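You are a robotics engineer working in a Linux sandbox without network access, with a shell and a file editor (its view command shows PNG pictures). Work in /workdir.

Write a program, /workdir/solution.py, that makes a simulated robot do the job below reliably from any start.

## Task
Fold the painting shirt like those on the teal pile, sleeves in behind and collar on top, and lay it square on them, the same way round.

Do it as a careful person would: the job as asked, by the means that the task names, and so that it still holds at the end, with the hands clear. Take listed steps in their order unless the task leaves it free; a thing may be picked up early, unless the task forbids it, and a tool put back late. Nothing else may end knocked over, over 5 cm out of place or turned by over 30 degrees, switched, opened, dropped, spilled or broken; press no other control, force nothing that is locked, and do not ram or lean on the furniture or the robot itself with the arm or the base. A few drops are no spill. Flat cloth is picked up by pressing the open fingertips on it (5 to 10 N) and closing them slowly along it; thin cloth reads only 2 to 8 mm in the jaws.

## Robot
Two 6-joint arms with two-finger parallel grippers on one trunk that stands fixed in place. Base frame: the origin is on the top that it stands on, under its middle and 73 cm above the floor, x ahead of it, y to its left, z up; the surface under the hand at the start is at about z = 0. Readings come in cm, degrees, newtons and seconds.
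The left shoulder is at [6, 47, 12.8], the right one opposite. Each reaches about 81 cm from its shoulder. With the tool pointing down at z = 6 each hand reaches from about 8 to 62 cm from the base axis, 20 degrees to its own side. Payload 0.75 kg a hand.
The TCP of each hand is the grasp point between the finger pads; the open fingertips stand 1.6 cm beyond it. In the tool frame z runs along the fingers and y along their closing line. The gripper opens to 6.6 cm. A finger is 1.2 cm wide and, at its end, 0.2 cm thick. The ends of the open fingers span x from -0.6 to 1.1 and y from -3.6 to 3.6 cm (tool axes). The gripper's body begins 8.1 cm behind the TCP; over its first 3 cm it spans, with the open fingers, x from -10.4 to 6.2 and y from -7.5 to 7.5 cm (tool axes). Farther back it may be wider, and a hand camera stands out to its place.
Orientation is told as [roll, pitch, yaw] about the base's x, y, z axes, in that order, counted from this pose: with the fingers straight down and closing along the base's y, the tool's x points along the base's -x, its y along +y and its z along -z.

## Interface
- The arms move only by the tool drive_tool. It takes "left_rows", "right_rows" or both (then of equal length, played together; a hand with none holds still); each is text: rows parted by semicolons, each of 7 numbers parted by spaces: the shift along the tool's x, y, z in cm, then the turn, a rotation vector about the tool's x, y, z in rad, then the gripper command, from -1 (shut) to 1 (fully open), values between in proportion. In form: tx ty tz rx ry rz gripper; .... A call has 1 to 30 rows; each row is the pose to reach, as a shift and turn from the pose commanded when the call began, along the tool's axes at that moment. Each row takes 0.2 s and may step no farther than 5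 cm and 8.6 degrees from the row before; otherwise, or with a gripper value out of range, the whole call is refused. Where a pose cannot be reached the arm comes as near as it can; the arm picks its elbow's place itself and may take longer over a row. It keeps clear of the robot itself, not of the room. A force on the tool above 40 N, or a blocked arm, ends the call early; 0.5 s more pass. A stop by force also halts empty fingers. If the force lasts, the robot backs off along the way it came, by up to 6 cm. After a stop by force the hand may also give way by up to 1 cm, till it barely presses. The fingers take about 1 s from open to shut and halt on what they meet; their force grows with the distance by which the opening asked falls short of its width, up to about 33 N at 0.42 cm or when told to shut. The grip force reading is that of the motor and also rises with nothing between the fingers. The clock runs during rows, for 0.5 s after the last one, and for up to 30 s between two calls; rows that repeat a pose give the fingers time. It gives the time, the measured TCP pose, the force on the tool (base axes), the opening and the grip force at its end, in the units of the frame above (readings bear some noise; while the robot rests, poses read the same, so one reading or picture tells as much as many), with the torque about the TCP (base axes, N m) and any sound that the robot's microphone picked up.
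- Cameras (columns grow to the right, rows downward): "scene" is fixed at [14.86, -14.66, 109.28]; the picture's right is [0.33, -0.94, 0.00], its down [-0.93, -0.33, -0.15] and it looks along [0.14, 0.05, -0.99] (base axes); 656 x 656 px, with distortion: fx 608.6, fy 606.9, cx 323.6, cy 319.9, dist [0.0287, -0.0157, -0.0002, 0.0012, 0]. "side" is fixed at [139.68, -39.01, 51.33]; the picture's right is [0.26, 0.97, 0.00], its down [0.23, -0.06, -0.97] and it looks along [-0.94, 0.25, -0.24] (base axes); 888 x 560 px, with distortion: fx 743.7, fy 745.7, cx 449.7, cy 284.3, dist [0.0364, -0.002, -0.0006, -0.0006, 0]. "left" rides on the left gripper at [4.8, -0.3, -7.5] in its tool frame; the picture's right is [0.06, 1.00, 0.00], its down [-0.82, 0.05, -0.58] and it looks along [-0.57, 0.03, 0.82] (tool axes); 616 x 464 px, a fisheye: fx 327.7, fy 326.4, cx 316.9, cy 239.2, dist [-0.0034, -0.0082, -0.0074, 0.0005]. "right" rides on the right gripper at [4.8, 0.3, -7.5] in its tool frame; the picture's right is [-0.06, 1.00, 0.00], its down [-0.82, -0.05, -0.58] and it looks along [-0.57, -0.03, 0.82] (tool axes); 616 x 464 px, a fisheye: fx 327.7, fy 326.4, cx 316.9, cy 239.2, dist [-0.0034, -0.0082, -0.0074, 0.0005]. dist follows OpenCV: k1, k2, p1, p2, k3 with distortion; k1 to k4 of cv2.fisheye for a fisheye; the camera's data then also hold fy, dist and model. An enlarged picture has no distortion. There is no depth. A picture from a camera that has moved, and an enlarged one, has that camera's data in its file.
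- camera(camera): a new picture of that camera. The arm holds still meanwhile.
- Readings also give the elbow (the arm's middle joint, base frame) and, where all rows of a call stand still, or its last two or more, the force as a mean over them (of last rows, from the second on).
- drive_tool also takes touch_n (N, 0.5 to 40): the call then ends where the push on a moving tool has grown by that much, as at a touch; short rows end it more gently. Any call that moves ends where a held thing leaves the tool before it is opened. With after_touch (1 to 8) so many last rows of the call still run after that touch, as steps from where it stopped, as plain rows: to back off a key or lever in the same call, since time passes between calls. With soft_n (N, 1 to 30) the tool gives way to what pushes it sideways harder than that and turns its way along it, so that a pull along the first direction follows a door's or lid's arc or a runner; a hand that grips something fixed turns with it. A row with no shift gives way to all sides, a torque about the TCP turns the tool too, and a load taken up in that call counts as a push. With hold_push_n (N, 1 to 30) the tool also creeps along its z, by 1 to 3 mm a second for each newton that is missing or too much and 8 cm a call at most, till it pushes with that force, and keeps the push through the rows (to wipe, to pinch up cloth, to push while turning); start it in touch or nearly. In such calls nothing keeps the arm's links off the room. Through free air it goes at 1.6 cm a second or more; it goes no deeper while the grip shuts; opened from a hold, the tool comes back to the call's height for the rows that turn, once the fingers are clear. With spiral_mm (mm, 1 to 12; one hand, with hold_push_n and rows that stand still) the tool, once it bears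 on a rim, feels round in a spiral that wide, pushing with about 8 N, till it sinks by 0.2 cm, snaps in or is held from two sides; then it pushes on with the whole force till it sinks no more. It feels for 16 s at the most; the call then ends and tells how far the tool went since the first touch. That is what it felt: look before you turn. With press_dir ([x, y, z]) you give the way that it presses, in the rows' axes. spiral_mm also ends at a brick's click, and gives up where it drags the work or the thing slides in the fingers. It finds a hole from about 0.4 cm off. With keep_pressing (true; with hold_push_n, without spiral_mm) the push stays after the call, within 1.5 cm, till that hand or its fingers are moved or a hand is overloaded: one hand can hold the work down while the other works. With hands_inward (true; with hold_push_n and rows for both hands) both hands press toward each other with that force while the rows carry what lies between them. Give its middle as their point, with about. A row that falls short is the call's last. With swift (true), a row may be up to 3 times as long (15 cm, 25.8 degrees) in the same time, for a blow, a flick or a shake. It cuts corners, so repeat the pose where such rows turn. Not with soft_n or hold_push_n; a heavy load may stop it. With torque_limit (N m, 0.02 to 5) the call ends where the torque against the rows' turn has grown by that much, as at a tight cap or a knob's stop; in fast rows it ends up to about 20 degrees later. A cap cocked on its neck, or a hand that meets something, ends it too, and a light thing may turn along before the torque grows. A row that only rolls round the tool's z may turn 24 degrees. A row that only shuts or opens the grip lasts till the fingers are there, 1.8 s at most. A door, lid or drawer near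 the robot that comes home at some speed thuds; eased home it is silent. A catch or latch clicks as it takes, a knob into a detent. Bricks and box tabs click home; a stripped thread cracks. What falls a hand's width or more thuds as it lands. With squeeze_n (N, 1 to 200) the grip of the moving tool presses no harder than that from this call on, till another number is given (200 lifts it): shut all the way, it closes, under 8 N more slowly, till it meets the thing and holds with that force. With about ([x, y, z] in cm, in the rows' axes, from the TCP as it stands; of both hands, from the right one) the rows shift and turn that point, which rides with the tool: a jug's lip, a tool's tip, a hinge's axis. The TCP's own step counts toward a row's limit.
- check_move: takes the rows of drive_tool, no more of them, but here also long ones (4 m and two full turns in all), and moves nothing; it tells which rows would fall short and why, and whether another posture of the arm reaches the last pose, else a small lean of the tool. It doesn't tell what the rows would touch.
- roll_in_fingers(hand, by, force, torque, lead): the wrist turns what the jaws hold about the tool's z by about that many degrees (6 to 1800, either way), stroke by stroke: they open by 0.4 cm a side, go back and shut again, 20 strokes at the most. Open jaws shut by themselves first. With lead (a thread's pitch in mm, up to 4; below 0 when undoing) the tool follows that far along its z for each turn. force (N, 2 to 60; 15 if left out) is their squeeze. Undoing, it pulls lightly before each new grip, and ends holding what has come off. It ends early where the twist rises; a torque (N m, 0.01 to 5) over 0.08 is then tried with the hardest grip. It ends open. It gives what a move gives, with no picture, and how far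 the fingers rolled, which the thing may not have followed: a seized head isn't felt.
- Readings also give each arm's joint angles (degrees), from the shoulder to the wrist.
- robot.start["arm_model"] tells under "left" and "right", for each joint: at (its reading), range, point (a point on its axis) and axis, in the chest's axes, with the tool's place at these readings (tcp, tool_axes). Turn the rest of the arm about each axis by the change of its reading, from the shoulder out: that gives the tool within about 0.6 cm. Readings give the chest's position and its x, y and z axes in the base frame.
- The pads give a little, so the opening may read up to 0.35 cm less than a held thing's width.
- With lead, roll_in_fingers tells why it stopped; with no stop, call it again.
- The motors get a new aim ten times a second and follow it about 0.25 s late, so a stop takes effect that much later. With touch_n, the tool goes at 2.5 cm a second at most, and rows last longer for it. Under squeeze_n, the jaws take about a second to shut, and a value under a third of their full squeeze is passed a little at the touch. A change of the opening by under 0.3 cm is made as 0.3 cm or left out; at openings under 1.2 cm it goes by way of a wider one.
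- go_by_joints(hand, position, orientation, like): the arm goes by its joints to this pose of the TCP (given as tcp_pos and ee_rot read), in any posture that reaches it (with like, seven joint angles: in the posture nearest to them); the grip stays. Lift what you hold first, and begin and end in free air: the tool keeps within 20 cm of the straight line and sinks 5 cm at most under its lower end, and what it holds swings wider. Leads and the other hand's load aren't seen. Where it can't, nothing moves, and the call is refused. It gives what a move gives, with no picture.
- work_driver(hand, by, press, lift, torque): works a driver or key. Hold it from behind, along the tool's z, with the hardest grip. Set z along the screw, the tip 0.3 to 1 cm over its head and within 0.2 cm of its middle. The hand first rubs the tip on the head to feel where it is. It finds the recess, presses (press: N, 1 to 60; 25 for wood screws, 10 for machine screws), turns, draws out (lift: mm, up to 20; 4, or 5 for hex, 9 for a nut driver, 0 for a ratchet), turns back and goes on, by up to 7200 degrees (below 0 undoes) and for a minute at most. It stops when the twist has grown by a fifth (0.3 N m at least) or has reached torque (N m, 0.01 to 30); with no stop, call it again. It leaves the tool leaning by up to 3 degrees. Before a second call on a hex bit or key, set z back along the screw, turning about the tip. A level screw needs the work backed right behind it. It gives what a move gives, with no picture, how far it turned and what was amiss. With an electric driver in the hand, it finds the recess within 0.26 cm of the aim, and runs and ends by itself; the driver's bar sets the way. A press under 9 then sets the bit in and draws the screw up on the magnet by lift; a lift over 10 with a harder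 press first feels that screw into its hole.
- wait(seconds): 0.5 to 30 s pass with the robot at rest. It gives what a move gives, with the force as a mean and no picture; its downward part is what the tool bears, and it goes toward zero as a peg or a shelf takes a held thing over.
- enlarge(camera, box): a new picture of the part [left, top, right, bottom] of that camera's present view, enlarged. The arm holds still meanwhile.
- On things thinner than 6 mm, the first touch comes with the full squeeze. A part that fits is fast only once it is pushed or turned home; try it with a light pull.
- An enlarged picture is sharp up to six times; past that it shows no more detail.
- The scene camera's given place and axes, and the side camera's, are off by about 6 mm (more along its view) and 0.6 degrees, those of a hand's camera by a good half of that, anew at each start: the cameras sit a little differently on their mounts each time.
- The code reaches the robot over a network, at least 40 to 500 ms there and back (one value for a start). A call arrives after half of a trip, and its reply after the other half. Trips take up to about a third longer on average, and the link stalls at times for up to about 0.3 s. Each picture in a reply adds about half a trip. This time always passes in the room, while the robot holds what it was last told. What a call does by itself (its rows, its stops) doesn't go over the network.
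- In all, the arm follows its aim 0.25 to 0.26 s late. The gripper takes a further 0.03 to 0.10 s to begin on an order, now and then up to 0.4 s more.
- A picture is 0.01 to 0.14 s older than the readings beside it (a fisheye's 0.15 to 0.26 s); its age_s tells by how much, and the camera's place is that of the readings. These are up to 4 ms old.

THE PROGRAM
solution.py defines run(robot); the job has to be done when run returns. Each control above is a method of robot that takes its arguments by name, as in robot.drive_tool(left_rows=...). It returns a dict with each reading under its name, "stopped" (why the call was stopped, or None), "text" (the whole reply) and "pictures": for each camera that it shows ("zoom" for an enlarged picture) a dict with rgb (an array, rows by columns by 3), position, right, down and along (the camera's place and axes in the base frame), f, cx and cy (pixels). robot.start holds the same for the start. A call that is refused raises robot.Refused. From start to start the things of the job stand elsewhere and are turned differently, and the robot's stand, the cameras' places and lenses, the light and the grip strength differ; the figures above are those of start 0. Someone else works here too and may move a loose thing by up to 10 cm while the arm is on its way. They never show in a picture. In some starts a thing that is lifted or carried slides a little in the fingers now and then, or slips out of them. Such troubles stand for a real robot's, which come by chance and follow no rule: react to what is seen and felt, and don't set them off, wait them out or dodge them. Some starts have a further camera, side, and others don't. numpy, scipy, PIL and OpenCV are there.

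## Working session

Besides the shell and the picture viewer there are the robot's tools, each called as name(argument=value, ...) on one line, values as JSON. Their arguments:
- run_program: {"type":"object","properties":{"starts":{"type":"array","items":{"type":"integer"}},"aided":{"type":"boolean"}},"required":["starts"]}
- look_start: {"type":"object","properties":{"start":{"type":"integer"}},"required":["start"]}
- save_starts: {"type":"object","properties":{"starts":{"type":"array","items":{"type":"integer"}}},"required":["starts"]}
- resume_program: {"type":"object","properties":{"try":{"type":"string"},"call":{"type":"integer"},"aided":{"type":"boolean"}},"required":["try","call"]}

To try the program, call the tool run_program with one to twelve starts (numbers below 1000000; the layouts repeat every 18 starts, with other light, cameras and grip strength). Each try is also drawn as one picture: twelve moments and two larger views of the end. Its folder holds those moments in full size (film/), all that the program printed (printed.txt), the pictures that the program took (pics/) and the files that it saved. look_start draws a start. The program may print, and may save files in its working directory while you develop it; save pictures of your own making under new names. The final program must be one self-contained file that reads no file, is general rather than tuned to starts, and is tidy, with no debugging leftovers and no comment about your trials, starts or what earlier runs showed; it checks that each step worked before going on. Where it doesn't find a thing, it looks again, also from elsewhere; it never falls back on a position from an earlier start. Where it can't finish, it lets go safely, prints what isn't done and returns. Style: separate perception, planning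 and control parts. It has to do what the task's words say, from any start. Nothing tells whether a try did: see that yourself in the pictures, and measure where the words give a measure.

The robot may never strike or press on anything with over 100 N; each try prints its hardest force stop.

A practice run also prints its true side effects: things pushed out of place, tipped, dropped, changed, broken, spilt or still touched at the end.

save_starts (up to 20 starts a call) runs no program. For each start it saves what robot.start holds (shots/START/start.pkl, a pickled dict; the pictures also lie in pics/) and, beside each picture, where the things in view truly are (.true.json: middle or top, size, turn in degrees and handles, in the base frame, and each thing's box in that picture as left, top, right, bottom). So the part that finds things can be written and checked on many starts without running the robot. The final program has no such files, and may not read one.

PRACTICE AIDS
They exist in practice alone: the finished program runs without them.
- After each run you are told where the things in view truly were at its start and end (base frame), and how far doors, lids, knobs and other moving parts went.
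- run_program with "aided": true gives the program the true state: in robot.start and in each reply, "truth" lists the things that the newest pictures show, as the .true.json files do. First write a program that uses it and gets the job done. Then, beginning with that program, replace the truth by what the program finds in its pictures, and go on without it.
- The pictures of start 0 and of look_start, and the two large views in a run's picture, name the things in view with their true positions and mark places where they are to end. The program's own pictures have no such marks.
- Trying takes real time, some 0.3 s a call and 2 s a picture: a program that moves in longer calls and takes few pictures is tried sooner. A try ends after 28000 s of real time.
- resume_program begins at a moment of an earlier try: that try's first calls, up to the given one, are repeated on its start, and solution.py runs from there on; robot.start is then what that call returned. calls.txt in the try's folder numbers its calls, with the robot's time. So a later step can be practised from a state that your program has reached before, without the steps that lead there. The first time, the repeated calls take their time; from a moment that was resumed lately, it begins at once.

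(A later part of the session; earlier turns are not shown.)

```bash
cd /workdir; cat dev/s3_control.py
```

```text
# ---------------------------------------------------------------------------
# Control: arm geometry
# ---------------------------------------------------------------------------

SHOULDER = {hand: np.array([6.0, 47.0 * SIDE[hand], 12.8]) for hand in HANDS}
TOOL_DOWN = np.diag([-1.0, 1.0, -1.0])
WRIST_TO_TCP = 20.0
WRIST_REACH = 58.0
WRIST_ROLL = 163.0
FINGERTIP = 1.6
FULL_OPENING = 6.6
ARM_LENGTH = 60.6
COLUMN_CLEARANCE = 19.0
PARKED = {"left": (29.0, 56.0, 31.0), "right": (30.0, -48.0, 28.0)}
EXTRA_LEANS = np.array([(x, y) for x in range(-90, 91, 2) for y in range(-90, 91, 2) if np.hypot(x, y) <= 90], float)


@dataclass
class Pose:
    position: np.ndarray
    axes: np.ndarray

    def shifted(self, shift):
        return Pose(self.position + np.asarray(shift, float), self.axes)

    def toward(self, other, share):
        turn = Rotation.from_matrix(self.axes.T @ other.axes).as_rotvec()
        return Pose(self.position + share * (other.position - self.position),
                    self.axes @ turn_matrix(share * turn))

    def angle_to(self, other):
        return np.degrees(Rotation.from_matrix(self.axes.T @ other.axes).magnitude())

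    @property
    def tip(self):
        return self.position + FINGERTIP * self.axes[:, 2]

    @property
    def yaw(self):
        """The turn about the vertical that remains once the lean is taken out."""
        upright = Rotation.align_vectors([[0, 0, -1.0]], [self.axes[:, 2]])[0].as_matrix() @ self.axes
        return bearing(-upright[:2, 0])

    @property
    def lean(self):
        return np.degrees(np.arccos(np.clip(-self.axes[2, 2], -1.0, 1.0))) * unit(self.axes[:2, 2])


def outward(hand, point):
    return unit(np.asarray(point, float)[:2] - SHOULDER[hand][:2])


def tool_pose(tip, yaw, lean=(0.0, 0.0)):
    """The pose with the fingertips at tip, closing across yaw, and pointing lean degrees off straight down."""
    axes = turn_matrix(np.radians([lean[1], -lean[0], 0.0])) @ turn_matrix([0, 0, np.radians(yaw)]) @ TOOL_DOWN
    return Pose(np.asarray(tip, float) - FINGERTIP * axes[:, 2], axes)


def pointing(leans):
    """The direction of the fingers for each lean."""
    angle = np.radians(np.linalg.norm(leans, axis=-1, keepdims=True))
    return np.concatenate([np.radians(leans) * np.sinc(angle / np.pi), -np.cos(angle)], axis=-1)


def within_reach(hand, tip, fingers):
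    """For each finger direction, whether the wrist is neither too far out, too near the robot nor bent too far."""
    wrist = np.asarray(tip, float) - (WRIST_TO_TCP + FINGERTIP) * fingers
    arm = wrist - SHOULDER[hand]
    length, span = np.linalg.norm(arm, axis=1), np.linalg.norm(arm[:, :2], axis=1)
    aside = SIDE[hand] * wrist[:, 1]
    clear = wrist[:, 0] > 17.5 - np.where(aside > 0, 0.2 * np.minimum(aside, 22.0), 0.35 * aside)
    slope = np.arctan2(span, arm[:, 2]) + np.arccos(np.minimum(length / ARM_LENGTH, 1.0))
    bend = np.sin(slope) * np.sum(arm[:, :2] * fingers[:, :2], axis=1) / span + np.cos(slope) * fingers[:, 2]
    body = np.asarray(tip, float) - 11.0 * fingers - SHOULDER[hand]
    clear &= np.linalg.norm(body[:, :2], axis=1) > COLUMN_CLEARANCE
    return clear & (length > 16.0) & (length < WRIST_REACH) & (bend > np.cos(np.radians(118.0)))


def leaning_pose(hand, tip, yaw, lean=(0.0, 0.0), level=False):
    """tool_pose with the least further lean that the arm needs, or None; level keeps the fingertips equally high."""
    way = bearing(outward(hand, tip))
    yaw = way + np.clip(yaw - way if abs(yaw - way) < 215.0 else wrapped(yaw - way), -WRIST_ROLL, WRIST_ROLL)
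    leans = np.asarray(lean, float) + EXTRA_LEANS
    cost = np.linalg.norm(EXTRA_LEANS, axis=1)
    if level:
        askew = np.abs(leans @ direction(yaw + 90.0))
        cost = np.where((askew < 12.0) & (np.linalg.norm(leans, axis=1) < 52.0), cost + 6.0 * askew, np.inf)
    cost[~within_reach(hand, tip, pointing(leans))] = np.inf
    best = np.argmin(cost)
    return tool_pose(tip, yaw, leans[best]) if np.isfinite(cost[best]) else None


def hand_pose(hand, tip, yaw, lean=(0.0, 0.0), level=False):
    pose = leaning_pose(hand, tip, yaw, lean, level)
    if pose is None:
        raise Setback(f"the {hand} hand can't reach {np.round(tip, 1)}")
    return pose


def reachable(hand, pose):
    """The pose itself, or the same fingertips with the lean that the arm needs."""
    if within_reach(hand, pose.tip, pose.axes[None, :, 2])[0]:
        return pose
    return leaning_pose(hand, pose.tip, pose.yaw, pose.lean) or pose


def jaw_yaw(hand, point, closing, near=None):
    """The yaw, nearest to near or to the arm's own direction, at which the jaws close along the given line."""
    near = bearing(outward(hand, point)) if near is None else near
    return near + wrapped(bearing(closing) + 90.0 - near, 180.0)


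# ---------------------------------------------------------------------------
# Control: motion
# ---------------------------------------------------------------------------

class Arms:
    """Moves the hands along paths given in the base frame."""

    ROWS_PER_CALL = 30
    TURN_PER_ROW = 8.0
    PRESS_DEPTH = 0.6
    LOOK_HEIGHT = 3.5

    def __init__(self, robot):
        self.robot = robot
        self.reading = robot.start if "time" in robot.start else robot.wait(seconds=0.5)
        self.offset = {hand: np.zeros(3) for hand in HANDS}
        self.aim = {hand: self.pose(hand) for hand in HANDS}
        self.jaws = {hand: self.opening(hand) if self.opening(hand) > 1.5 else 0.0 for hand in HANDS}

    def pose(self, hand):
        turn = Rotation.from_euler("xyz", self.reading[f"{hand}_ee_rot"], degrees=True)
        return Pose(self.reading[f"{hand}_tcp_pos"] - self.offset[hand], turn.as_matrix() @ TOOL_DOWN)

    def register(self, hand, shift):
        """Notes by how much this hand's readings are off from the top view, where it now works."""
        self.aim[hand] = self.aim[hand].shifted(self.offset[hand] - at_height(shift, 0.0))
        self.offset[hand] = at_height(shift, 0.0)

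    def opening(self, hand):
        return self.reading[f"{hand}_opening"]

    def drive(self, steps, **options):
        """One call with a list of (pose, jaw opening) for each hand; returns how many of the rows were run."""
        rows = {}
        for hand, sequence in steps.items():
            start = self.aim[hand]
            rows[f"{hand}_rows"] = "; ".join(
                " ".join(f"{value:.4f}" for value in (
                    *start.axes.T @ (pose.position - start.position),
                    *Rotation.from_matrix(start.axes.T @ pose.axes).as_rotvec(),
                    2.0 * jaws / FULL_OPENING - 1.0))
                for pose, jaws in sequence)
        self.reading = self.robot.drive_tool(**rows, **options)
        short = re.search(r"(\w+) hand out of reach.*?row (\d+)", self.reading["text"])
        done = int(short[2]) if short else len(next(iter(steps.values())))
        for hand, sequence in steps.items():
            pose, self.jaws[hand] = sequence[done - 1]
            self.aim[hand] = self.pose(hand) if self.reading["stopped"] or (short and short[1] == hand) else pose
        return done

    def subdivided(self, stops, step):
        """The stops, each a pose for every hand, with as many more between them as rows of that length need."""
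        last, rows = self.aim, []
        for stop in stops:
            count = int(np.ceil(max(max(np.linalg.norm(pose.position - last[hand].position) / step,
                                        last[hand].angle_to(pose) / self.TURN_PER_ROW, 1.0)
                                    for hand, pose in stop.items()) - 1e-6))
            rows += [{hand: last[hand].toward(pose, (k + 1) / count) for hand, pose in stop.items()}
                     for k in range(count)]
            last = stop
        return rows

    def follow(self, paths, step=4.0, jaws=None, **options):
        """Runs through equally long lists of poses, one list a hand, at about step cm a row."""
        stops = self.subdivided([dict(zip(paths, poses)) for poses in zip(*paths.values())], step)
        stops = [{hand: reachable(hand, pose) for hand, pose in stop.items()} for stop in stops]
        shortfalls = 0
        while stops:
            stops = self.subdivided(stops, min(step + 1.5, 4.9))
            rows = stops[:self.ROWS_PER_CALL]
            done = self.drive({hand: [(row[hand], self.jaws[hand] if jaws is None else jaws) for row in rows]
                               for hand in paths}, **options)
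            shortfalls += done < len(rows)
            if self.reading["stopped"] or shortfalls > 6:
                raise Setback(self.reading["stopped"] or "the way is out of reach")
            stops = stops[done:]

    def move(self, poses, **options):
        self.follow({hand: [pose] for hand, pose in poses.items()}, **options)

    def set_jaws(self, hands, opening, rows=1, **options):
        self.drive({hand: [(self.aim[hand], self.jaws[hand] + (opening - self.jaws[hand]) * (k + 1) / rows)
                           for k in range(rows)] for hand in hands}, **options)

    def settle(self, poses):
        """Takes out what the soft joints leave of the way, sideways; returns the poses to ask for."""
        return {hand: pose.shifted(0.8 * (pose.position - self.pose(hand).position) * [1, 1, 0])
                for hand, pose in poses.items()}

    def arrive(self, paths, **options):
        """Follows the paths and then makes up for what the hands have fallen short by."""
        self.follow(paths, **options)
        self.move(self.settle({hand: path[-1] for hand, path in paths.items()}))

    def pinch(self, pinches, push=6.0):
        """Presses the open fingertips on the cloth and shuts them along it; returns the poses of the grips."""
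        poses = {hand: pinch.pose for hand, pinch in pinches.items()}
        opening = max(pinch.opening for pinch in pinches.values())
        self.move({hand: pose.shifted([0, 0, self.LOOK_HEIGHT]) for hand, pose in poses.items()}, step=1.5, jaws=opening)
        self.move({hand: pose.shifted([0, 0, 1.0]) for hand, pose in self.settle(poses).items()}, step=1.5)
        self.set_jaws(poses, opening, 5, hold_push_n=push)
        done = self.drive({hand: [(self.aim[hand].shifted(at_height(-pinch.out * share * opening / 2, 0.0)),
                                   opening * (1 - share)) for share in (0.25, 0.5, 0.75, 1.0)]
                           for hand, pinch in pinches.items()}, hold_push_n=push)
        if done < 4 or self.reading["stopped"]:
            self.set_jaws(poses, 0.0, 2)
        else:
            for hand in poses:
                sunk = self.pose(hand).position[2] - self.PRESS_DEPTH - self.aim[hand].position[2]
                self.aim[hand] = self.aim[hand].shifted([0, 0, sunk])
        if not all(map(self.holds, poses)):
            raise Missed("the jaws shut on nothing")
        return {hand: Pose(self.pose(hand).position, pose.axes) for hand, pose in poses.items()}

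    def holds(self, hand):
        return self.jaws[hand] == 0.0 and 0.07 < self.opening(hand) < 2.0

    def check_grips(self, hands):
        for hand in hands:
            if not self.holds(hand):
                raise Setback(f"the cloth has slipped out of the {hand} hand")

    def release(self, strokes, opening=2.2, rise=8.0):
        """Opens the jaws, strokes the pinched edge flat along the given shifts and lifts the hands."""
        self.set_jaws(strokes, opening, 2)
        self.follow({hand: [hand_pose(hand, self.aim[hand].tip + at_height(stroke, up), self.aim[hand].yaw,
                                      self.aim[hand].lean) for up in (0.3, rise)]
                     for hand, stroke in strokes.items()}, step=2.0)

    def go(self, hand, pose):
        """Goes by the joints through free air, which also makes the commanded pose a known one again."""
        self.register(hand, (0.0, 0.0))
        turn = Rotation.from_matrix(pose.axes @ TOOL_DOWN).as_euler("xyz", degrees=True)
        way = bearing(outward(hand, pose.position))
        posture = [-way, 0.0, 0.0, 90.0, 0.0, 70.0, wrapped(pose.yaw - way)]
        try:
            self.reading = self.robot.go_by_joints(hand=hand, position=pose.position.tolist(),
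                                                   orientation=turn.tolist(), like=[float(a) for a in posture])
        except self.robot.Refused as refusal:
            raise Setback(str(refusal)) from refusal
        self.aim[hand] = self.pose(hand) if self.reading["stopped"] else pose

    def hover(self, poses, height, jaws=FULL_OPENING):
        """Brings the hands over the poses, and down to that height above them."""
        for hand, pose in poses.items():
            self.go(hand, hand_pose(hand, at_height(pose.tip, 14.0), pose.yaw, pose.lean))
        self.follow({hand: [pose.shifted([0, 0, height + 5.0]), pose.shifted([0, 0, height])]
                     for hand, pose in poses.items()}, step=3.0, jaws=jaws)

    def park(self, hands=HANDS):
        for hand in hands:
            pose = hand_pose(hand, PARKED[hand], 0.0)
            if np.linalg.norm(self.aim[hand].position - pose.position) > 0.1:
                self.go(hand, pose)
```

```bash
cd /workdir; cat dev/s4_plan.py
```

```text
# ---------------------------------------------------------------------------
# Planning: sliding the pile
# ---------------------------------------------------------------------------

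PUSH_HAND = "left"
PUSH_LEAN = 15.0
PUSH_HEIGHT = 1.2
PUSH_RUN_UP = 3.0
FRICTION_RADIUS = 8.6
LANE_START = 35.0
ROBOT_FEET = ((np.zeros(2), 4.5), (SHOULDER["left"][:2], 11.5))


@dataclass(frozen=True)
class Push:
    """An arc along which two fingertips can slide the pile without losing it; way is counted from its heading."""
    start: Place
    way: float
    length: float
    turn: float

    @classmethod
    def between(cls, start, end):
        chord, turn = end.origin - start.origin, wrapped(end.heading - start.heading)
        return cls(start, bearing(chord) - start.heading - turn / 2,
                   max(np.linalg.norm(chord) / np.sinc(turn / 360.0), 1e-3), turn)

    def place(self, share=1.0):
        turn = share * self.turn
        chord = share * self.length * np.sinc(turn / 360.0) * direction(self.start.heading + self.way + turn / 2)
        return Place(self.start.origin + chord, self.start.heading + turn)

    @property
    def slant(self):
        return wrapped(self.way, 90.0)

    @property
    def face(self):
        """Half the depth and half the width of the pile as seen by the fingers."""
        return PILE_HALF if round((self.way - self.slant) / 90.0) % 2 == 0 else PILE_HALF[::-1]

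    @property
    def contact(self):
        """Where the line of the needed force meets the pushed side, to the left of its middle."""
        lever = -np.radians(self.turn) / self.length * FRICTION_RADIUS ** 2
        return lever / np.cos(np.radians(self.slant)) - self.face[0] * np.tan(np.radians(self.slant))

    @property
    def cost(self):
        return 15.0 + self.length + 0.4 * abs(self.slant) + 0.15 * self.contact ** 2

    def fingers(self, share, back=0.0):
        """The point between the fingertips, and the way they push."""
        place, limit = self.place(share), self.face[1] - 5.2
        facing = Place(place.origin, place.heading + self.way - self.slant)
        return facing.point(-self.face[0] - 0.8 - back, np.clip(self.contact, -limit, limit)), facing.heading

    def stages(self):
        return [(0.0, PUSH_RUN_UP)] + [(share, 0.0) for share in np.linspace(0, 1, 7)] + [(1.0, PUSH_RUN_UP)]

    def steady(self):
        return abs(self.slant) < 21.0 and abs(self.contact) < self.face[1] - 4.0

    def clear(self, bounds, cloth):
        for share, back in self.stages():
            place, (tip, way) = self.place(share), self.fingers(share, back)
            if np.any(place.origin > np.maximum(bounds, self.start.origin + 0.01)):
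                return False
            if any(outside(place, PILE_HALF, foot) < min(radius + 1.0, outside(self.start, PILE_HALF, foot) - 0.3)
                   for foot, radius in ROBOT_FEET):
                return False
            if len(cloth) and share > 0.3 and outside(place, PILE_HALF, cloth).min() < 1.0:
                return False
            leans = np.outer([PUSH_LEAN, 2.0], direction(way))
            if not within_reach(PUSH_HAND, at_height(tip, PUSH_HEIGHT), pointing(leans)).any():
                return False
        return True


def plan_pushes(start, goals, bounds, cloth=(), most=3):
    """The cheapest few pushes that take the pile to one of the goals (place, cost), or None.

    bounds limits the x and y of its middle, so that it stays on the table; cloth holds points to keep off.
    """
    fringe = [(0.0, [])]
    for count in range(most):
        options = []
        for cost, pushes in fringe:
            for goal, extra in goals:
                last = Push.between(pushes[-1].place() if pushes else start, goal)
                if last.steady():
                    options.append((cost + last.cost + extra, pushes + [last]))
        for _, pushes in sorted(options, key=lambda option: option[0]):
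            if all(push.clear(bounds, cloth) for push in pushes[::-1]):
                return pushes
        lengths = np.arange(3.0, 28.0, 2.0 + 2.0 * count)
        fringe = [(cost + push.cost, pushes + [push])
                  for cost, pushes in fringe if not pushes or pushes[-1].clear(bounds, cloth)
                  for way in (0.0, 90.0, 180.0, 270.0) for bend in np.linspace(-4.8, 4.8, 9 - 4 * min(count, 1))
                  for length in lengths
                  for push in [Push(pushes[-1].place() if pushes else start, way, length, bend * length)]
                  if push.steady() and count + 1 < most]
    return None


def docked(place, spare=0.0):
    """Whether the pile's collar end faces the middle of the table, with room for the packet in line with it."""
    lane = place.point(-LANE_START)
    return (62.0 + 2 * spare < place.heading < 108.0 - 2 * spare and 23.0 + spare < lane[0] < 42.0 - spare
            and -6.0 + spare < lane[1] < 11.0 - spare)


def dock_goals():
    places = [Place(np.array([x, y]), heading) for x in (30.0, 33.0, 36.0, 39.0, 41.0)
              for y in (32.0, 35.0, 38.0, 41.0) for heading in (70.0, 77.0, 84.0, 92.0)]
    return [(place, 0.5 * np.linalg.norm(place.origin - [36.0, 36.0]) + 0.1 * place.heading)
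            for place in places if docked(place, 2.5)]


def goals_near(place, shift=1.2, turn=5.0):
    return [(Place(place.origin + [x * shift, y * shift], place.heading + k * turn), 4.0 * (abs(x) + abs(y) + abs(k)))
            for x in (-1, 0, 1) for y in (-1, 0, 1) for k in (-1, 0, 1)]


# ---------------------------------------------------------------------------
# Planning: pinches and the ways that the cloth is taken along
# ---------------------------------------------------------------------------

OTHER = {"left": "right", "right": "left"}
FOLD_LINE = 9.3
HALF_FOLD_LINE = 24.0
TRAIL = 15.0

# The hands' x, z, forward lean and slack: the hem swings out and is drawn back over the table, face down.
LIFT = ((36.0, 20.0, 0.0, 0.0), (40.0, 38.0, 10.0, 0.0), (44.0, 46.0, 25.0, 0.0))
SWING = ((52.0, 41.0, 50.0, 0.0), (56.0, 39.0, 85.0, 0.0), (56.0, 35.0, 80.0, 0.0), (46.0, 31.0, 80.0, 0.0),
         (34.0, 20.0, 70.0, 0.0))
LANDING = ((26.0, 11.0, 35.0, 0.0), (22.0, 7.5, 20.0, 1.5), (18.5, 3.5, 10.0, 3.5), (16.5, 1.3, 5.0, 4.0),
           (12.3, 1.0, 0.0, 0.0))

# How far the grip is past the pile's middle, its height and its lean toward the collar.
CLIMB = ((-17.0, 7.0, 20.0), (-13.5, 11.0, 30.0), (-7.0, 11.0, 30.0), (-2.0, 8.8, 20.0), (3.0, 7.2, 10.0))


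@dataclass
class Pinch:
    """A pinch of an edge: one fingertip stays on the cloth at spot, and the other sweeps the edge toward it."""
    pose: Pose
    spot: np.ndarray
    out: np.ndarray
    opening: float


def edge_pinch(hand, edge, out, inside, opening, lean=(0.0, 0.0), near=None, z=0.0):
    out = unit(out)
    spot = np.asarray(edge, float) - inside * out
    middle = spot + out * opening / 2
    pose = hand_pose(hand, at_height(middle, z), jaw_yaw(hand, middle, out, near), lean, level=True)
    return Pinch(pose, spot, out, opening)


def lean_apart(hand, distance):
    """The lean that keeps two grippers clear of each other whose fingertips are so far apart."""
    return np.array([0.0, -SIDE[hand]]) * np.clip(2.6 * (26.5 - distance), 0.0, 32.0)


def shoulder_pinches(neckline, reaches):
    """A pinch for each hand on the shoulders, so far along them, and how far out it is in the open shirt."""
    edges = sorted(((*neckline.shoulder(side, along), along) for side, along in reaches.items()),
                   key=lambda edge: -edge[0][1])
    apart = np.linalg.norm(edges[0][0] - edges[1][0]) - 2.0
    pinches, offsets = {}, {}
    for hand, (point, out, along) in zip(HANDS, edges):
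        pinches[hand] = edge_pinch(hand, point, out, 2.7, 4.6, lean_apart(hand, apart), near=-75.0 * SIDE[hand])
        offsets[hand] = SIDE[hand] * (resampled(HALF_SHIRT, [along])[0, 1] - 0.5)
    return pinches, offsets


def lay_paths(offsets, middle, stages, beyond=0.0):
    """The stages as poses of the hands that hold the shoulders; a little slack lets the sleeves land outward."""
    apart = offsets["left"] - offsets["right"]
    return {hand: [hand_pose(hand, [x + beyond * (z < 12.0), middle + offset - SIDE[hand] * slack, z],
                             -90.0 * SIDE[hand],
                             lean_apart(hand, apart - 2 * slack) * np.cos(np.radians(lean)) + [lean, 0.0])
                   for x, z, lean, slack in stages]
            for hand, offset in offsets.items()}


def ready_to_fold(place):
    return abs(place.heading) < 10.0 and 1.0 < place.origin[0] < 8.5 and abs(place.origin[1] + 1.0) < 5.0


def first_feasible(plan, choices):
    """The plan for the first of the choices that the arms can carry out."""
    for choice in choices[:-1]:
        try:
            return plan(*choice)
        except Setback:
            continue
    return plan(*choices[-1])


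def side_pinches(spread, own):
    """The own hand takes the cuff; the other reaches across for the side, as near the hem as it can."""
    side, place = SIDE[own], spread.place

    def across(short, slant):
        ahead = spread.hem(side * 12.0) - short
        edge = place.point(ahead, side * spread.side(side, ahead))
        return edge_pinch(OTHER[own], edge, direction(place.heading + side * slant), 2.5, 4.0, z=0.3)

    return {own: edge_pinch(own, place.points(spread.cuff(side)), [-0.1, side] @ place.axes, 1.8, 3.8),
            OTHER[own]: first_feasible(across, [(short, slant) for short in (5.0, 7.0, 9.0, 12.0)
                                                for slant in (132.0, 140.0)])}


def side_fold_paths(place, own, grips, height):
    """Half circles about the fold line, from the poses at which the hands hold the cloth."""
    side, paths = SIDE[own], {}
    for hand, grip in grips.items():
        ahead, out = place.local(grip.tip[:2])
        radius = side * out - FOLD_LINE
        paths[hand] = [hand_pose(hand, at_height(place.point(ahead, side * (FOLD_LINE + radius * np.cos(angle))),
                                                 0.9 * radius * np.sin(angle) + height * angle / np.pi
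                                                 + (0.0 if hand == own else 0.5)),
                                 grip.yaw, grip.lean * (1.0 - 0.6 * angle / np.pi))
                       for angle in np.radians([15, 35, 60, 90, 120, 145, 165, 180])]
    return paths


def collar_pinches(strip):
    pinches = {}
    for hand in HANDS:
        side = SIDE[hand]
        out, along = [-0.9, 0.42 * side] @ strip.place.axes, [-0.42, -0.9 * side] @ strip.place.axes
        pinches[hand] = edge_pinch(hand, strip.place.point(strip.top(7.5 * side), 7.5 * side), out, 3.0, 4.6,
                                   26.0 * along)
    return pinches


def half_fold_paths(strip, grips):
    """Arcs that take the collar's tips a little past the hem."""
    paths = {}
    for hand, grip in grips.items():
        ahead, out = strip.place.local(grip.tip[:2])
        span = 2.0 * (HALF_FOLD_LINE - ahead)
        paths[hand] = [hand_pose(hand, at_height(strip.place.point(ahead + span * share, out),
                                                 2.3 * share + 0.4 * span * max(np.sin(np.pi * share), 0.0) ** 0.8),
                                 grip.yaw + 50.0 * SIDE[hand] * share,
                                 (1.0 - share) * grip.lean + share * np.array([0.0, -32.0 * SIDE[hand]]))
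                       for share in (0.08, 0.2, 0.35, 0.5, 0.65, 0.8, 0.92, 1.0)]
    return paths


def fold_pinch(packet, z=0.0):
    place = packet.place
    return edge_pinch(PUSH_HAND, place.point(packet.half[0]), direction(place.heading), 2.6, 5.0,
                      near=place.heading % 360.0 - 90.0, z=z)


def tow_path(packet, grip, pile):
    """Takes the packet by its fold, like a cart by its shaft, to the start of the lane in line with the pile."""
    heading = packet.place.heading
    axle = grip.tip[:2] - TRAIL * direction(heading)
    goal = pile.point(-LANE_START)
    course = min((bearing(goal - axle) + back for back in (0.0, 180.0)),
                 key=lambda way: abs(wrapped(way - heading)) + abs(wrapped(pile.heading - way)))
    course = heading + wrapped(course - heading) if np.linalg.norm(goal - axle) > 4.0 else heading
    final = course + wrapped(pile.heading - course)
    stops = ([(axle, way) for way in np.linspace(heading, course, 2 + int(abs(course - heading) / 10))]
             + [(goal, way) for way in np.linspace(course, final, 2 + int(abs(final - course) / 10))])
    return [hand_pose(PUSH_HAND, at_height(point + TRAIL * direction(way), 1.8), grip.yaw + way - heading)
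            for point, way in stops]


def climb_path(packet, grip, pile):
    """Up over the pile's collar end and along it, till the packet's middle is over the pile's."""
    ahead, aside = packet.place.local(grip.tip[:2])
    yaw = grip.yaw + wrapped(pile.heading - packet.place.heading)
    return [hand_pose(PUSH_HAND, at_height(pile.point(past, aside), z), yaw, -lean * direction(pile.heading))
            for past, z, lean in CLIMB + ((ahead, PILE_TOP + 1.8, 3.0),)]


def viewing_pose(hand, target):
    """A pose from which the hand's camera looks down on the target past the fingers, widest along x if it can."""
    choices = [(np.hypot(x, y) + 0.3 * turn - 1.6 * distance, -SIDE[hand] * (90.0 - turn), (x, y), distance)
               for x in range(-36, 37, 9) for y in range(-36, 37, 9) for turn in (0, 30, 60, 90)
               for distance in (54.0, 46.0, 38.0)]
    for _, yaw, lean, distance in sorted(choices):
        axes = tool_pose([0, 0, 0], yaw, lean).axes
        sight = axes @ [-np.sin(np.radians(8.0)), 0.0, np.cos(np.radians(8.0))]
        tip = at_height(target, 0.0) - distance * sight + axes @ [-4.8, 0.0, 7.5 + FINGERTIP]
        if tip[0] > 14.0 and abs(tip[1]) < 58.0 and within_reach(hand, tip + [-1.0, 0.0, 0.5], axes[None, :, 2])[0]:
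            return tool_pose(tip, yaw, lean)
    return None
```

```bash
cd /workdir; cat dev/s5_job.py dev/dbg.py dev/b.py dev/build.sh dev/ed.py
```

```text
# ---------------------------------------------------------------------------
# Control: looking
# ---------------------------------------------------------------------------

class Eyes:
    """Takes top views with the scene camera, and with the hands' cameras where that one doesn't see."""

    SHOWN_TIPS = ({"left": (42.0, 16.0, 14.0), "right": (23.0, -5.0, 14.0)},
                  {"left": (23.0, 8.0, 14.0), "right": (44.0, -6.0, 14.0)})
    SEARCH = ((30.0, -20.0), (32.0, 45.0), (30.0, 15.0), (12.0, -15.0), (12.0, 18.0))

    def __init__(self, robot, arms):
        self.robot, self.arms = robot, arms
        self.error = np.zeros(6)

    def picture(self, camera):
        return self.robot.camera(camera=camera)["pictures"][camera]

    def calibrate(self):
        """Shows the scene camera the fingertips, to learn how it sits."""
        tips, pixels = [], []
        self.arms.set_jaws(HANDS, 0.0)
        for places in self.SHOWN_TIPS:
            for hand, tip in places.items():
                way = outward(hand, tip)
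                self.arms.go(hand, hand_pose(hand, tip, bearing(way), 70.0 * way))
            camera = self.picture("scene")
            for pose in map(self.arms.pose, HANDS):
                tip = pose.tip + 0.25 * pose.axes[:, 0]
                pixel = find_fingertip(camera, tip, pose.axes[:, 2])
                if pixel is not None:
                    tips.append(tip)
                    pixels.append(pixel)
            self.arms.park()
        if tips:
            self.error = mounting_error(camera, np.array(tips), np.array(pixels))
        self.arms.set_jaws(HANDS, FULL_OPENING)

    def from_above(self, z):
        self.arms.park()
        return TopView.of(adjusted(self.picture("scene"), self.error), z)

    def from_hand(self, view, target, z):
        """The view with its gaps around the target filled in by the nearer hand's camera."""
        hand = "left" if target[1] > 8.0 else "right"
        pose = viewing_pose(hand, target)
        if pose is None:
            return view
        self.arms.go(hand, pose)
        self.arms.set_jaws([hand], FULL_OPENING)
        camera = self.picture(hand)
        self.arms.park()
        return view.filled_in(TopView.of(matched(camera, view, z), z))

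    def shirt(self, pile, z=0.5):
        """A view that shows the whole shirt, and its mask."""
        view, search = self.from_above(z), iter(self.SEARCH)
        for _ in range(2):
            while view.shirt(pile) is None:
                target = next(search, None)
                if target is None:
                    raise Setback("the shirt is nowhere to be seen")
                view = self.from_hand(view, target, z)
            gap = view.cut_off(view.shirt(pile))
            if len(gap) < 12:
                break
            view = self.from_hand(view, gap.mean(axis=0), z)
        return view, view.shirt(pile)

    def aim_at(self, poses, mask, z=0.3):
        """Brings the hands close over the poses, and lets their own cameras tell where the cloth's edge is."""
        self.arms.hover(poses, self.arms.LOOK_HEIGHT)
        for hand, pose in poses.items():
            self.arms.register(hand, edge_shift(self.picture(hand), mask, pose.tip[:2], z))

    def stack(self, near=None, z=PILE_TOP):
        """The place of the topmost folded shirt, or None."""
        view = self.from_above(z)
        for target in ([] if near is None else [near.origin]) + [self.SEARCH[1], self.SEARCH[2], None]:
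            place = find_stack(view, near)
            if target is None or (place is not None and whole_flower(view, place)):
                return place
            view = self.from_hand(view, target if place is None else place.origin, z)


# ---------------------------------------------------------------------------
# The job
# ---------------------------------------------------------------------------

def worst(faults):
    name = max(faults, key=faults.get)
    return name, faults[name]


class Job:
    ATTEMPTS = 1
    SPREADING_MOVES = 5

    def __init__(self, robot):
        self.arms = Arms(robot)
        self.eyes = Eyes(robot, self.arms)
        self.pile = None
        self.pile_home = None

    def run(self):
        self.arms.park()
        self.eyes.calibrate()
        self.pile = self.eyes.stack()
        if self.pile is None:
            raise Setback("the pile is nowhere to be seen")
        place = self.spread_out()
        for own in HANDS:
            self.retried(self.fold_side, place, own)
        self.retried(self.fold_in_half, place)
        self.dock_pile()
        self.retried(self.lay_on_pile)
        self.return_pile()

    def retried(self, step, *arguments):
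        """Does the step, anew if its pinch takes no cloth."""
        for _ in range(3):
            try:
                return step(*arguments)
            except Missed:
                self.let_go()
        raise Setback("the jaws take no cloth")

    def let_go(self):
        """Sets down whatever is held, drawing it out on the table, and lifts the open hands."""
        held = [hand for hand in HANDS if self.arms.holds(hand) and self.arms.pose(hand).tip[2] > 12.0]
        if len(held) == 1:
            self.lift_off([OTHER[held[0]]])
            self.arms.park([OTHER[held[0]]])
        if held:
            start = 14.0 if len(held) == 2 else -8.0
            self.arms.follow({hand: [hand_pose(hand, point, -90.0 * SIDE[hand]) for point in (
                (36.0, SIDE[hand] * start, min(self.arms.pose(hand).tip[2], 36.0)), (30.0, SIDE[hand] * 15.0, 2.0))]
                for hand in held})
        self.lift_off(HANDS)

    def lift_off(self, hands):
        self.arms.set_jaws(hands, 4.0, 2)
        low = [hand for hand in hands if self.arms.aim[hand].tip[2] < 13.0]
        if low:
            self.arms.move({hand: self.arms.aim[hand].shifted([0, 0, 9.0]) for hand in low}, step=2.5)

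    def pinch(self, pinches, mask, z=0.3):
        self.eyes.aim_at({hand: pinch.pose for hand, pinch in pinches.items()}, mask, z)
        return self.arms.pinch(pinches)

    def spread_out(self):
        """Gets the shirt to lie open and face down, with its collar toward the robot; returns its place."""
        for _ in range(self.SPREADING_MOVES):
            view, mask = self.eyes.shirt(self.pile)
            neckline = find_neckline(mask)
            spread = fit_open(view, mask, neckline)
            faults = open_faults(view, spread)
            if worst(faults)[1] < 1.0 and ready_to_fold(spread.place):
                return spread.place
            if neckline.misfit > 0.28 and faults["body"] < 6.0:
                neckline = Neckline(spread.place, 0.0, neckline.edge)
            try:
                if neckline.misfit < 0.31:
                    self.lay_out(view, mask, neckline)
                else:
                    self.draw_apart(mask, *outer_tips(mask)[0])
            except Setback as setback:
                print(f"Spreading anew: {setback}")
                self.let_go()
        raise Setback("the shirt doesn't lie open")

    def draw_apart(self, mask, tip, out):
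        """Drags the heap to the right by a tip, which brings out the shoulders."""
        hand = "right" if np.linalg.norm(tip - SHOULDER["right"][:2]) < 60.0 else "left"
        grip = self.pinch({hand: edge_pinch(hand, tip, out, 3.0, 5.0)}, mask)[hand]
        end = min(-19.0, tip[1] - 20.0)
        yaw = grip.yaw + np.clip(wrapped(-90.0 - bearing(out)), -60.0, 60.0) if hand == "right" else -80.0
        self.arms.follow({hand: [hand_pose(hand, at_height(grip.tip, 6.0), grip.yaw, grip.lean)]
                          + [hand_pose(hand, point, yaw) for point in
                             ((28.0, tip[1] - 12.0, 7.0), (28.0, end + 2.0, 5.0), (28.0, end, 1.5))]})
        self.arms.release({hand: [0.0, -1.0]}, opening=4.0, rise=10.0)

    def lay_out(self, view, mask, neckline):
        """Lifts the shirt by its shoulders and lays it down again; farther off if it is held too narrowly."""
        reaches = {side: clean_shoulder(view, neckline, side) for side in (1, -1)}
        wide = min(reaches.values()) >= 14.5
        pinches, offsets = shoulder_pinches(neckline, reaches)
        grips = self.pinch(pinches, mask)
        corners = self.pile.points(PILE_HALF * [[-1, -1], [0, -1]])
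        middle = np.clip(corners[:, 1].min() - 29.0, -3.0, 0.0)
        self.arms.follow({hand: [hand_pose(hand, at_height(grips[hand].tip, 8.0), grips[hand].yaw, grips[hand].lean)]
                          + path for hand, path in lay_paths(offsets, middle, LIFT).items()})
        self.arms.check_grips(HANDS)
        self.arms.follow(lay_paths(offsets, middle, SWING + LANDING, 0.0 if wide else 3.0), step=3.0)
        self.arms.release({hand: [-3.0, 2.4 * SIDE[hand]] for hand in HANDS}, opening=2.6)

    def fold_side(self, place, own):
        spread = Spread(place, self.eyes.shirt(self.pile)[1])
        grips = self.pinch(side_pinches(spread, own), spread.mask)
        self.arms.arrive(side_fold_paths(place, own, grips, 1.3 if own == "left" else 1.6), step=2.5)
        self.arms.check_grips(HANDS)
        self.arms.release({hand: [0.0, -2.0 * SIDE[own]] @ place.axes for hand in HANDS})

    def fold_in_half(self, place):
        strip = fit_strip(Spread(place, self.eyes.shirt(self.pile)[1]))
        strip_faults(strip)
        grips = self.pinch(collar_pinches(strip), strip.mask)
        self.arms.arrive(half_fold_paths(strip, grips), step=2.5)
        self.arms.check_grips(HANDS)
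        self.arms.release({hand: [3.0, 0.6 * SIDE[hand]] @ strip.place.axes for hand in HANDS})

    def packet(self):
        view, mask = self.eyes.shirt(self.pile, 1.5)
        packet = fit_packet(view, mask)
        if packet is None:
            raise Setback("the flower isn't on top")
        packet_faults(packet)
        return packet, mask

    def push(self, push):
        stages = [push.fingers(share, back) for share, back in push.stages()]
        yaw = jaw_yaw(PUSH_HAND, stages[4][0], direction(stages[4][1] + 90.0)) - stages[4][1]
        poses = [hand_pose(PUSH_HAND, at_height(tip, PUSH_HEIGHT), yaw + way, PUSH_LEAN * direction(way))
                 for tip, way in stages]
        self.arms.hover({PUSH_HAND: poses[0]}, 0.0)
        self.arms.follow({PUSH_HAND: poses[1:]}, step=1.2)
        self.arms.move({PUSH_HAND: poses[-1].shifted([0, 0, 11.0])})

    def slide_pile(self, goals, arrived, top, cloth=(), z=PILE_TOP):
        """Pushes the pile till it has arrived, following it by the shirt on its top, whose place is given."""
        bounds = np.maximum([41.5, 42.0], self.pile_home.origin + 1.5)
        for _ in range(6):
            if arrived(self.pile):
                return
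            pushes = plan_pushes(self.pile, goals, bounds, cloth)
            if pushes is None:
                raise Setback("there is no way to slide the pile")
            self.push(pushes[0])
            expected = top.moved_like(self.pile, pushes[0].place())
            found = self.eyes.stack(expected, z) or expected
            self.pile, top = self.pile.moved_like(top, found), found
        raise Setback("the pile doesn't go where it is pushed")

    def dock_pile(self):
        _, mask = self.packet()
        self.pile = self.pile_home = self.eyes.stack(self.pile)
        self.slide_pile(dock_goals(), docked, self.pile, outline(mask)[::4])

    def lay_on_pile(self):
        packet, mask = self.packet()
        grip = self.pinch({PUSH_HAND: fold_pinch(packet)}, mask, 1.5)[PUSH_HAND]
        self.arms.arrive({PUSH_HAND: tow_path(packet, grip, self.pile)}, step=2.5)
        self.peek()
        self.arms.arrive({PUSH_HAND: climb_path(packet, grip, self.pile)}, step=2.5)
        self.peek()
        self.arms.check_grips([PUSH_HAND])
        shift = at_height(direction(self.pile.heading), 0.0)
        self.arms.drive({PUSH_HAND: [(self.arms.aim[PUSH_HAND].shifted(shift * opening / 2), opening)
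                                     for opening in (1.5, 3.0)]})
        self.arms.move({PUSH_HAND: self.arms.aim[PUSH_HAND].shifted([0, 0, 9.0])}, step=2.0)

    def peek(self):
        pass

    def return_pile(self):
        top = self.eyes.stack(self.pile, PILE_TOP + 3.0) or self.pile
        self.slide_pile(goals_near(self.pile_home),
                        lambda place: np.all(np.less(place.differs(self.pile_home), (3.0, 15.0))), top, z=PILE_TOP + 3.0)


def run(robot):
    Job(robot).run()
# ---- dev only
import time, json, traceback, pickle
_LIMIT=2400; _T0 = time.time(); _S={'n':0,'im':None,'cams':[],'truth':{}}
def LOG(*a):
    with open('log.txt','a') as f: print(*a,file=f)
def F(v,n=1): return str(np.round(np.asarray(v,float),n).tolist()).replace(' ','')
def FD(d): return ' '.join('%s %.2f'%kv for kv in d.items())
def PL(p): return 'None' if p is None else F([*p.origin,p.heading])
def after(owner,name,fn,before=None):
    g=globals(); f=g[name] if owner is None else getattr(owner,name)
    def w(*a,**k):
        if before: before(*a,**k)
        r=f(*a,**k); fn(r,*a,**k); return r
    if owner is None: g[name]=w
    else: setattr(owner,name,w)
def _drive(t,self,steps,**o):
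    LOG('    drive #%d t%.1f n%d'%(_S['n'],self.reading['time'],len(next(iter(steps.values())))),o.get('hold_push_n',''),*['%s tip%s err%s F%s o%.2f'%(h[0],F(self.pose(h).tip),F(self.pose(h).position-s[-1][0].position),F(self.reading[h+'_contact_force'],0),self.opening(h)) for h,s in steps.items()],self.reading['stopped'] or '',*[l for l in self.reading['text'].splitlines() if 'out of reach' in l])
after(Arms,'drive',_drive)
after(Arms,'go',lambda r,s,h,p: s.reading['stopped'] and LOG('  GO stopped',h,F(p.tip),s.reading['stopped']))
def _ortho(cam,z):
    px=project(cam,lifted(GRID,z)); im=cv2.remap(np.ascontiguousarray(cam['rgb'][...,::-1]),px[...,0].astype('f4'),px[...,1].astype('f4'),cv2.INTER_LINEAR); im[~in_picture(cam,px)]=0; return im
_of=TopView.of.__func__
def _of2(cls,cam,z):
    im=_ortho(cam,z)
    if cam.get('model')=='fisheye': g=_S['im'].sum(2)==0; _S['im'][g]=im[g]
    else: _S['im']=im; _S['name']='v%03d_%s.png'%(_S['n'],_S.get('step','')); _S['marks']=[]
    _save(); return _of(cls,cam,z)
TopView.of=classmethod(_of2)
def _save():
    im=cv2.resize(_S['im'],None,fx=2,fy=2)
    for P,c in _S['marks']:
        q=((np.atleast_2d(P)-CORNER)/CELL*2+0.5)[:,::-1].round().astype(np.int32)
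        cv2.polylines(im,[q],False,c,1) if len(q)>1 else cv2.circle(im,tuple(int(v) for v in q[0]),2,c,-1)
    cv2.imwrite(_S['name'],im[::-1,::-1])
def MARK(P,c=(0,0,255)):
    if _S['im'] is not None: _S['marks'].append((np.asarray(P,float),c)); _save()
def RECT(p,h,c=(0,0,255)): MARK(p.points(h*np.array([[1,1],[1,-1],[-1,-1],[-1,1],[1,1]])),c)
def TP(): return [F([*t['centre'][:2],t['yaw']-90]) for k,t in sorted(_S['truth'].items()) if 'folded' in k]
def TS():
    t=_S['truth'].get('teal painting shirt'); return '' if not t else 'true mid%s corners%s neck%s top%s open%s'%(F(t['centre']),F(t['own_corners']),F(t['neck']),t['top_z'],t['lies_open'])
after(None,'mounting_error',lambda r,c,t,p: LOG('calib',len(t),F(r,2),'raw',F(p-project(c,t)),'res',F(p-project(adjusted(c,r),t))))
after(None,'matched',lambda r,c,v,z: LOG('  wrist shift',F(r['position']-c['position']),'turn %.1f'%np.degrees(np.arccos(min(1,np.dot(unit(r['along']),unit(c['along'])))))))
after(Eyes,'stack',lambda r,*a,**k: (LOG('stack',PL(r),'true',TP()),r and RECT(r,PILE_HALF)))
after(Eyes,'shirt',lambda r,*a,**k: LOG('look #%d area %.0f'%(_S['n'],area(r[1])),TS()))
after(None,'find_neckline',lambda r,*a,**k: LOG('neck',PL(r.place),'%.2f'%r.misfit))
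def _shift(r,cam,mask,around,z):
    LOG('  shift',F(r,2)); st=np.arange(7,-7,-0.07); near=np.stack(np.meshgrid(st,st,indexing='ij'),-1); px=project(cam,lifted(around+near,z))
    im=cv2.remap(np.ascontiguousarray(cam['rgb'][...,::-1]),px[...,0].astype('f4'),px[...,1].astype('f4'),cv2.INTER_LINEAR); im[~in_picture(cam,px)]//=2
    for d,c in ((0*r,(255,0,0)),(r,(0,0,255))):
        m=(sample(mask,around+near-d)>0.5).astype('u1'); im[cv2.dilate(m,np.ones((2,2),'u1'))>m]=c
    cv2.imwrite('w%03d_%s.png'%(_S['n'],_S.get('step','')),im)
after(None,'edge_shift',_shift)
after(None,'clean_shoulder',lambda r,v,n,s: LOG('  clean',s,r))
after(None,'open_faults',lambda r,v,s: (LOG('OPEN',PL(s.place),FD(r)),MARK(s.place.points(WHOLE_SHIRT),(0,200,255))))
after(None,'strip_faults',lambda r,s: (LOG('STRIP',PL(s.place),FD(r)),MARK(s.place.points([(0,0),(42.9,0)]))))
after(None,'packet_faults',lambda r,p: (LOG('PACKET',PL(p.place),F(2*p.half),FD(r)),RECT(p.place,p.half)))
after(None,'plan_pushes',lambda r,*a,**k: LOG('pushes',r and ' | '.join('w%d s%d l%.0f t%.0f c%.1f ->%s'%(wrapped(p.way-p.slant),p.slant,p.length,p.turn,p.contact,PL(p.place())) for p in r)))
after(Arms,'pinch',lambda r,s,p,**k: LOG('  pinched',*['%s%s want%s o%.2f'%(h[0],F(g.tip),F(p[h].spot),s.opening(h)) for h,g in r.items()]),lambda s,p,**k: [MARK([q.spot,q.spot+q.out*q.opening],(255,0,0)) for q in p.values()])
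def _step(n):
    def b(s,*a,**k): _S['step']=n; LOG('==',n,'#%d t%.0f real %.0f'%(_S['n'],s.arms.reading['time'],time.time()-_T0))
    after(Job,n,lambda *a,**k: None,b)
for _n in STEPS if 'STEPS' in globals() else ('draw_apart','lay_out','fold_side','let_go','fold_in_half','dock_pile','lay_on_pile','return_pile'):
    if hasattr(Job,_n): _step(_n)
def REL():
    t=_S['truth'].get('teal painting shirt'); p=_S['truth'].get('folded teal shirtTrue')
    if not t or not p: return ''
    P=Place(np.array(p['centre'][:2]),p['yaw']-90); L=lambda q: F(P.local(np.array(q)[...,:2]))
    return 'REL mid%s hem%s cuffs%s neck%s top%s'%(L(t['centre']),L(t['own_corners'][:2]),L(t['own_corners'][2:]),L(t['neck']),t['top_z'])
def _peek(s):
    _S['step']='peek'; TopView.of(adjusted(s.eyes.picture('scene'),s.eyes.error),1.5 if s.arms.aim['left'].tip[2]<4 else 6.0); RECT(s.pile,PILE_HALF); MARK(s.arms.pose('left').tip[:2]); LOG('peek grip',F(s.pile.local(s.arms.pose('left').tip[:2])),REL())
Job.peek=_peek
def _above(s,name):
    s.arms.park(); s.arms.go('left',viewing_pose('left',s.pile.origin)); s.arms.set_jaws(['left'],6.6); c=s.eyes.picture('left'); s.arms.park()
    _S['im']=_ortho(c,6.0); _S['name']='v%03d_%s.png'%(_S['n'],name); _S['marks']=[]; _save(); LOG(name,REL())
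after(Job,'return_pile',lambda r,s: _above(s,'final'),lambda s: _above(s,'laid'))
class Spy:
    def __init__(s,r): s._r=r; s.start=r.start; s.Refused=r.Refused
    def __getattr__(s,k):
        f=getattr(s._r,k)
        def g(**kw):
            if time.time()-_T0>_LIMIT: raise KeyboardInterrupt
            r=f(**kw); _S['n']+=1
            for t in r.get('truth') or []: _S['truth'][t['name']+(str(t['centre'][2]>2) if 'folded' in t['name'] else '')]=t
            return r
        return g
_run=run
def run(robot):
    robot=Spy(robot)
    try: experiment(robot) if 'experiment' in globals() else _run(robot)
    except BaseException as e:
        LOG(traceback.format_exc()); print('EXC',repr(e)[:200])
    LOG('END #%d real %.0f'%(_S['n'],time.time()-_T0))
"""b.py RUN pattern [index] [box]: montage of one top view per start of a batch -> dev/m1.png"""
import sys,glob,cv2,numpy as np,os,re
run,pat=sys.argv[1],sys.argv[2]; idx=int(sys.argv[3]) if len(sys.argv)>3 else -1
x0,x1,y0,y1=[float(v) for v in os.environ.get('B','0,58,-34,42').split(',')]; k=float(os.environ.get('S',0.62)); C=int(os.environ.get('C',4))
only=os.environ.get('ONLY'); ims=[]
for d in sorted(glob.glob('/workdir/runs/%s_start*'%run),key=lambda d:int(re.findall(r'start(\d+)',d)[0])):
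    s=re.findall(r'start(\d+)',d)[0]
    if only and s not in only.split(','): continue
    f=sorted(glob.glob(d+'/v*%s*.png'%pat))
    try: fs=f if idx==99 else [f[idx]]
    except IndexError: continue
    for f in fs:
        im=cv2.imread(f); H,W=im.shape[:2]
        im=im[int(H-(x1+8)*8):int(H-(x0+8)*8),int(W-(y1+50)*8):int(W-(y0+50)*8)]; im=cv2.resize(im,None,fx=k,fy=k,interpolation=cv2.INTER_AREA)
        cv2.putText(im,s+' '+os.path.basename(f)[:-4],(3,14),0,0.45,(255,255,255),2); cv2.putText(im,s+' '+os.path.basename(f)[:-4],(3,14),0,0.45,(0,0,0),1); ims.append(im)
while len(ims)%C: ims.append(0*ims[0])
cv2.imwrite('/workdir/dev/m1.png',np.vstack([np.hstack(ims[i:i+C]) for i in range(0,len(ims),C)]))
#!/bin/bash
# build.sh expfile : solution.py = parts + debug + experiment
cd /workdir; cat dev/s[0-9]_*.py dev/dbg.py $1 > solution.py; python3 -m py_compile solution.py && date
def sub(f,old,new,end=None):
    s=open(f).read()
    if end: old=s[s.index(old):s.index(end,s.index(old))]
    assert s.count(old)==1,(f,old,s.count(old))
    open(f,'w').write(s.replace(old,new))
def tail(f,start,new):
    s=open(f).read(); open(f,'w').write(s[:s.index(start)]+new)
S1,S2,S3,S4,S5,DBG=['/workdir/dev/%s.py'%n for n in('s1_head','s2_see','s3_control','s4_plan','s5_job','dbg')]
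```

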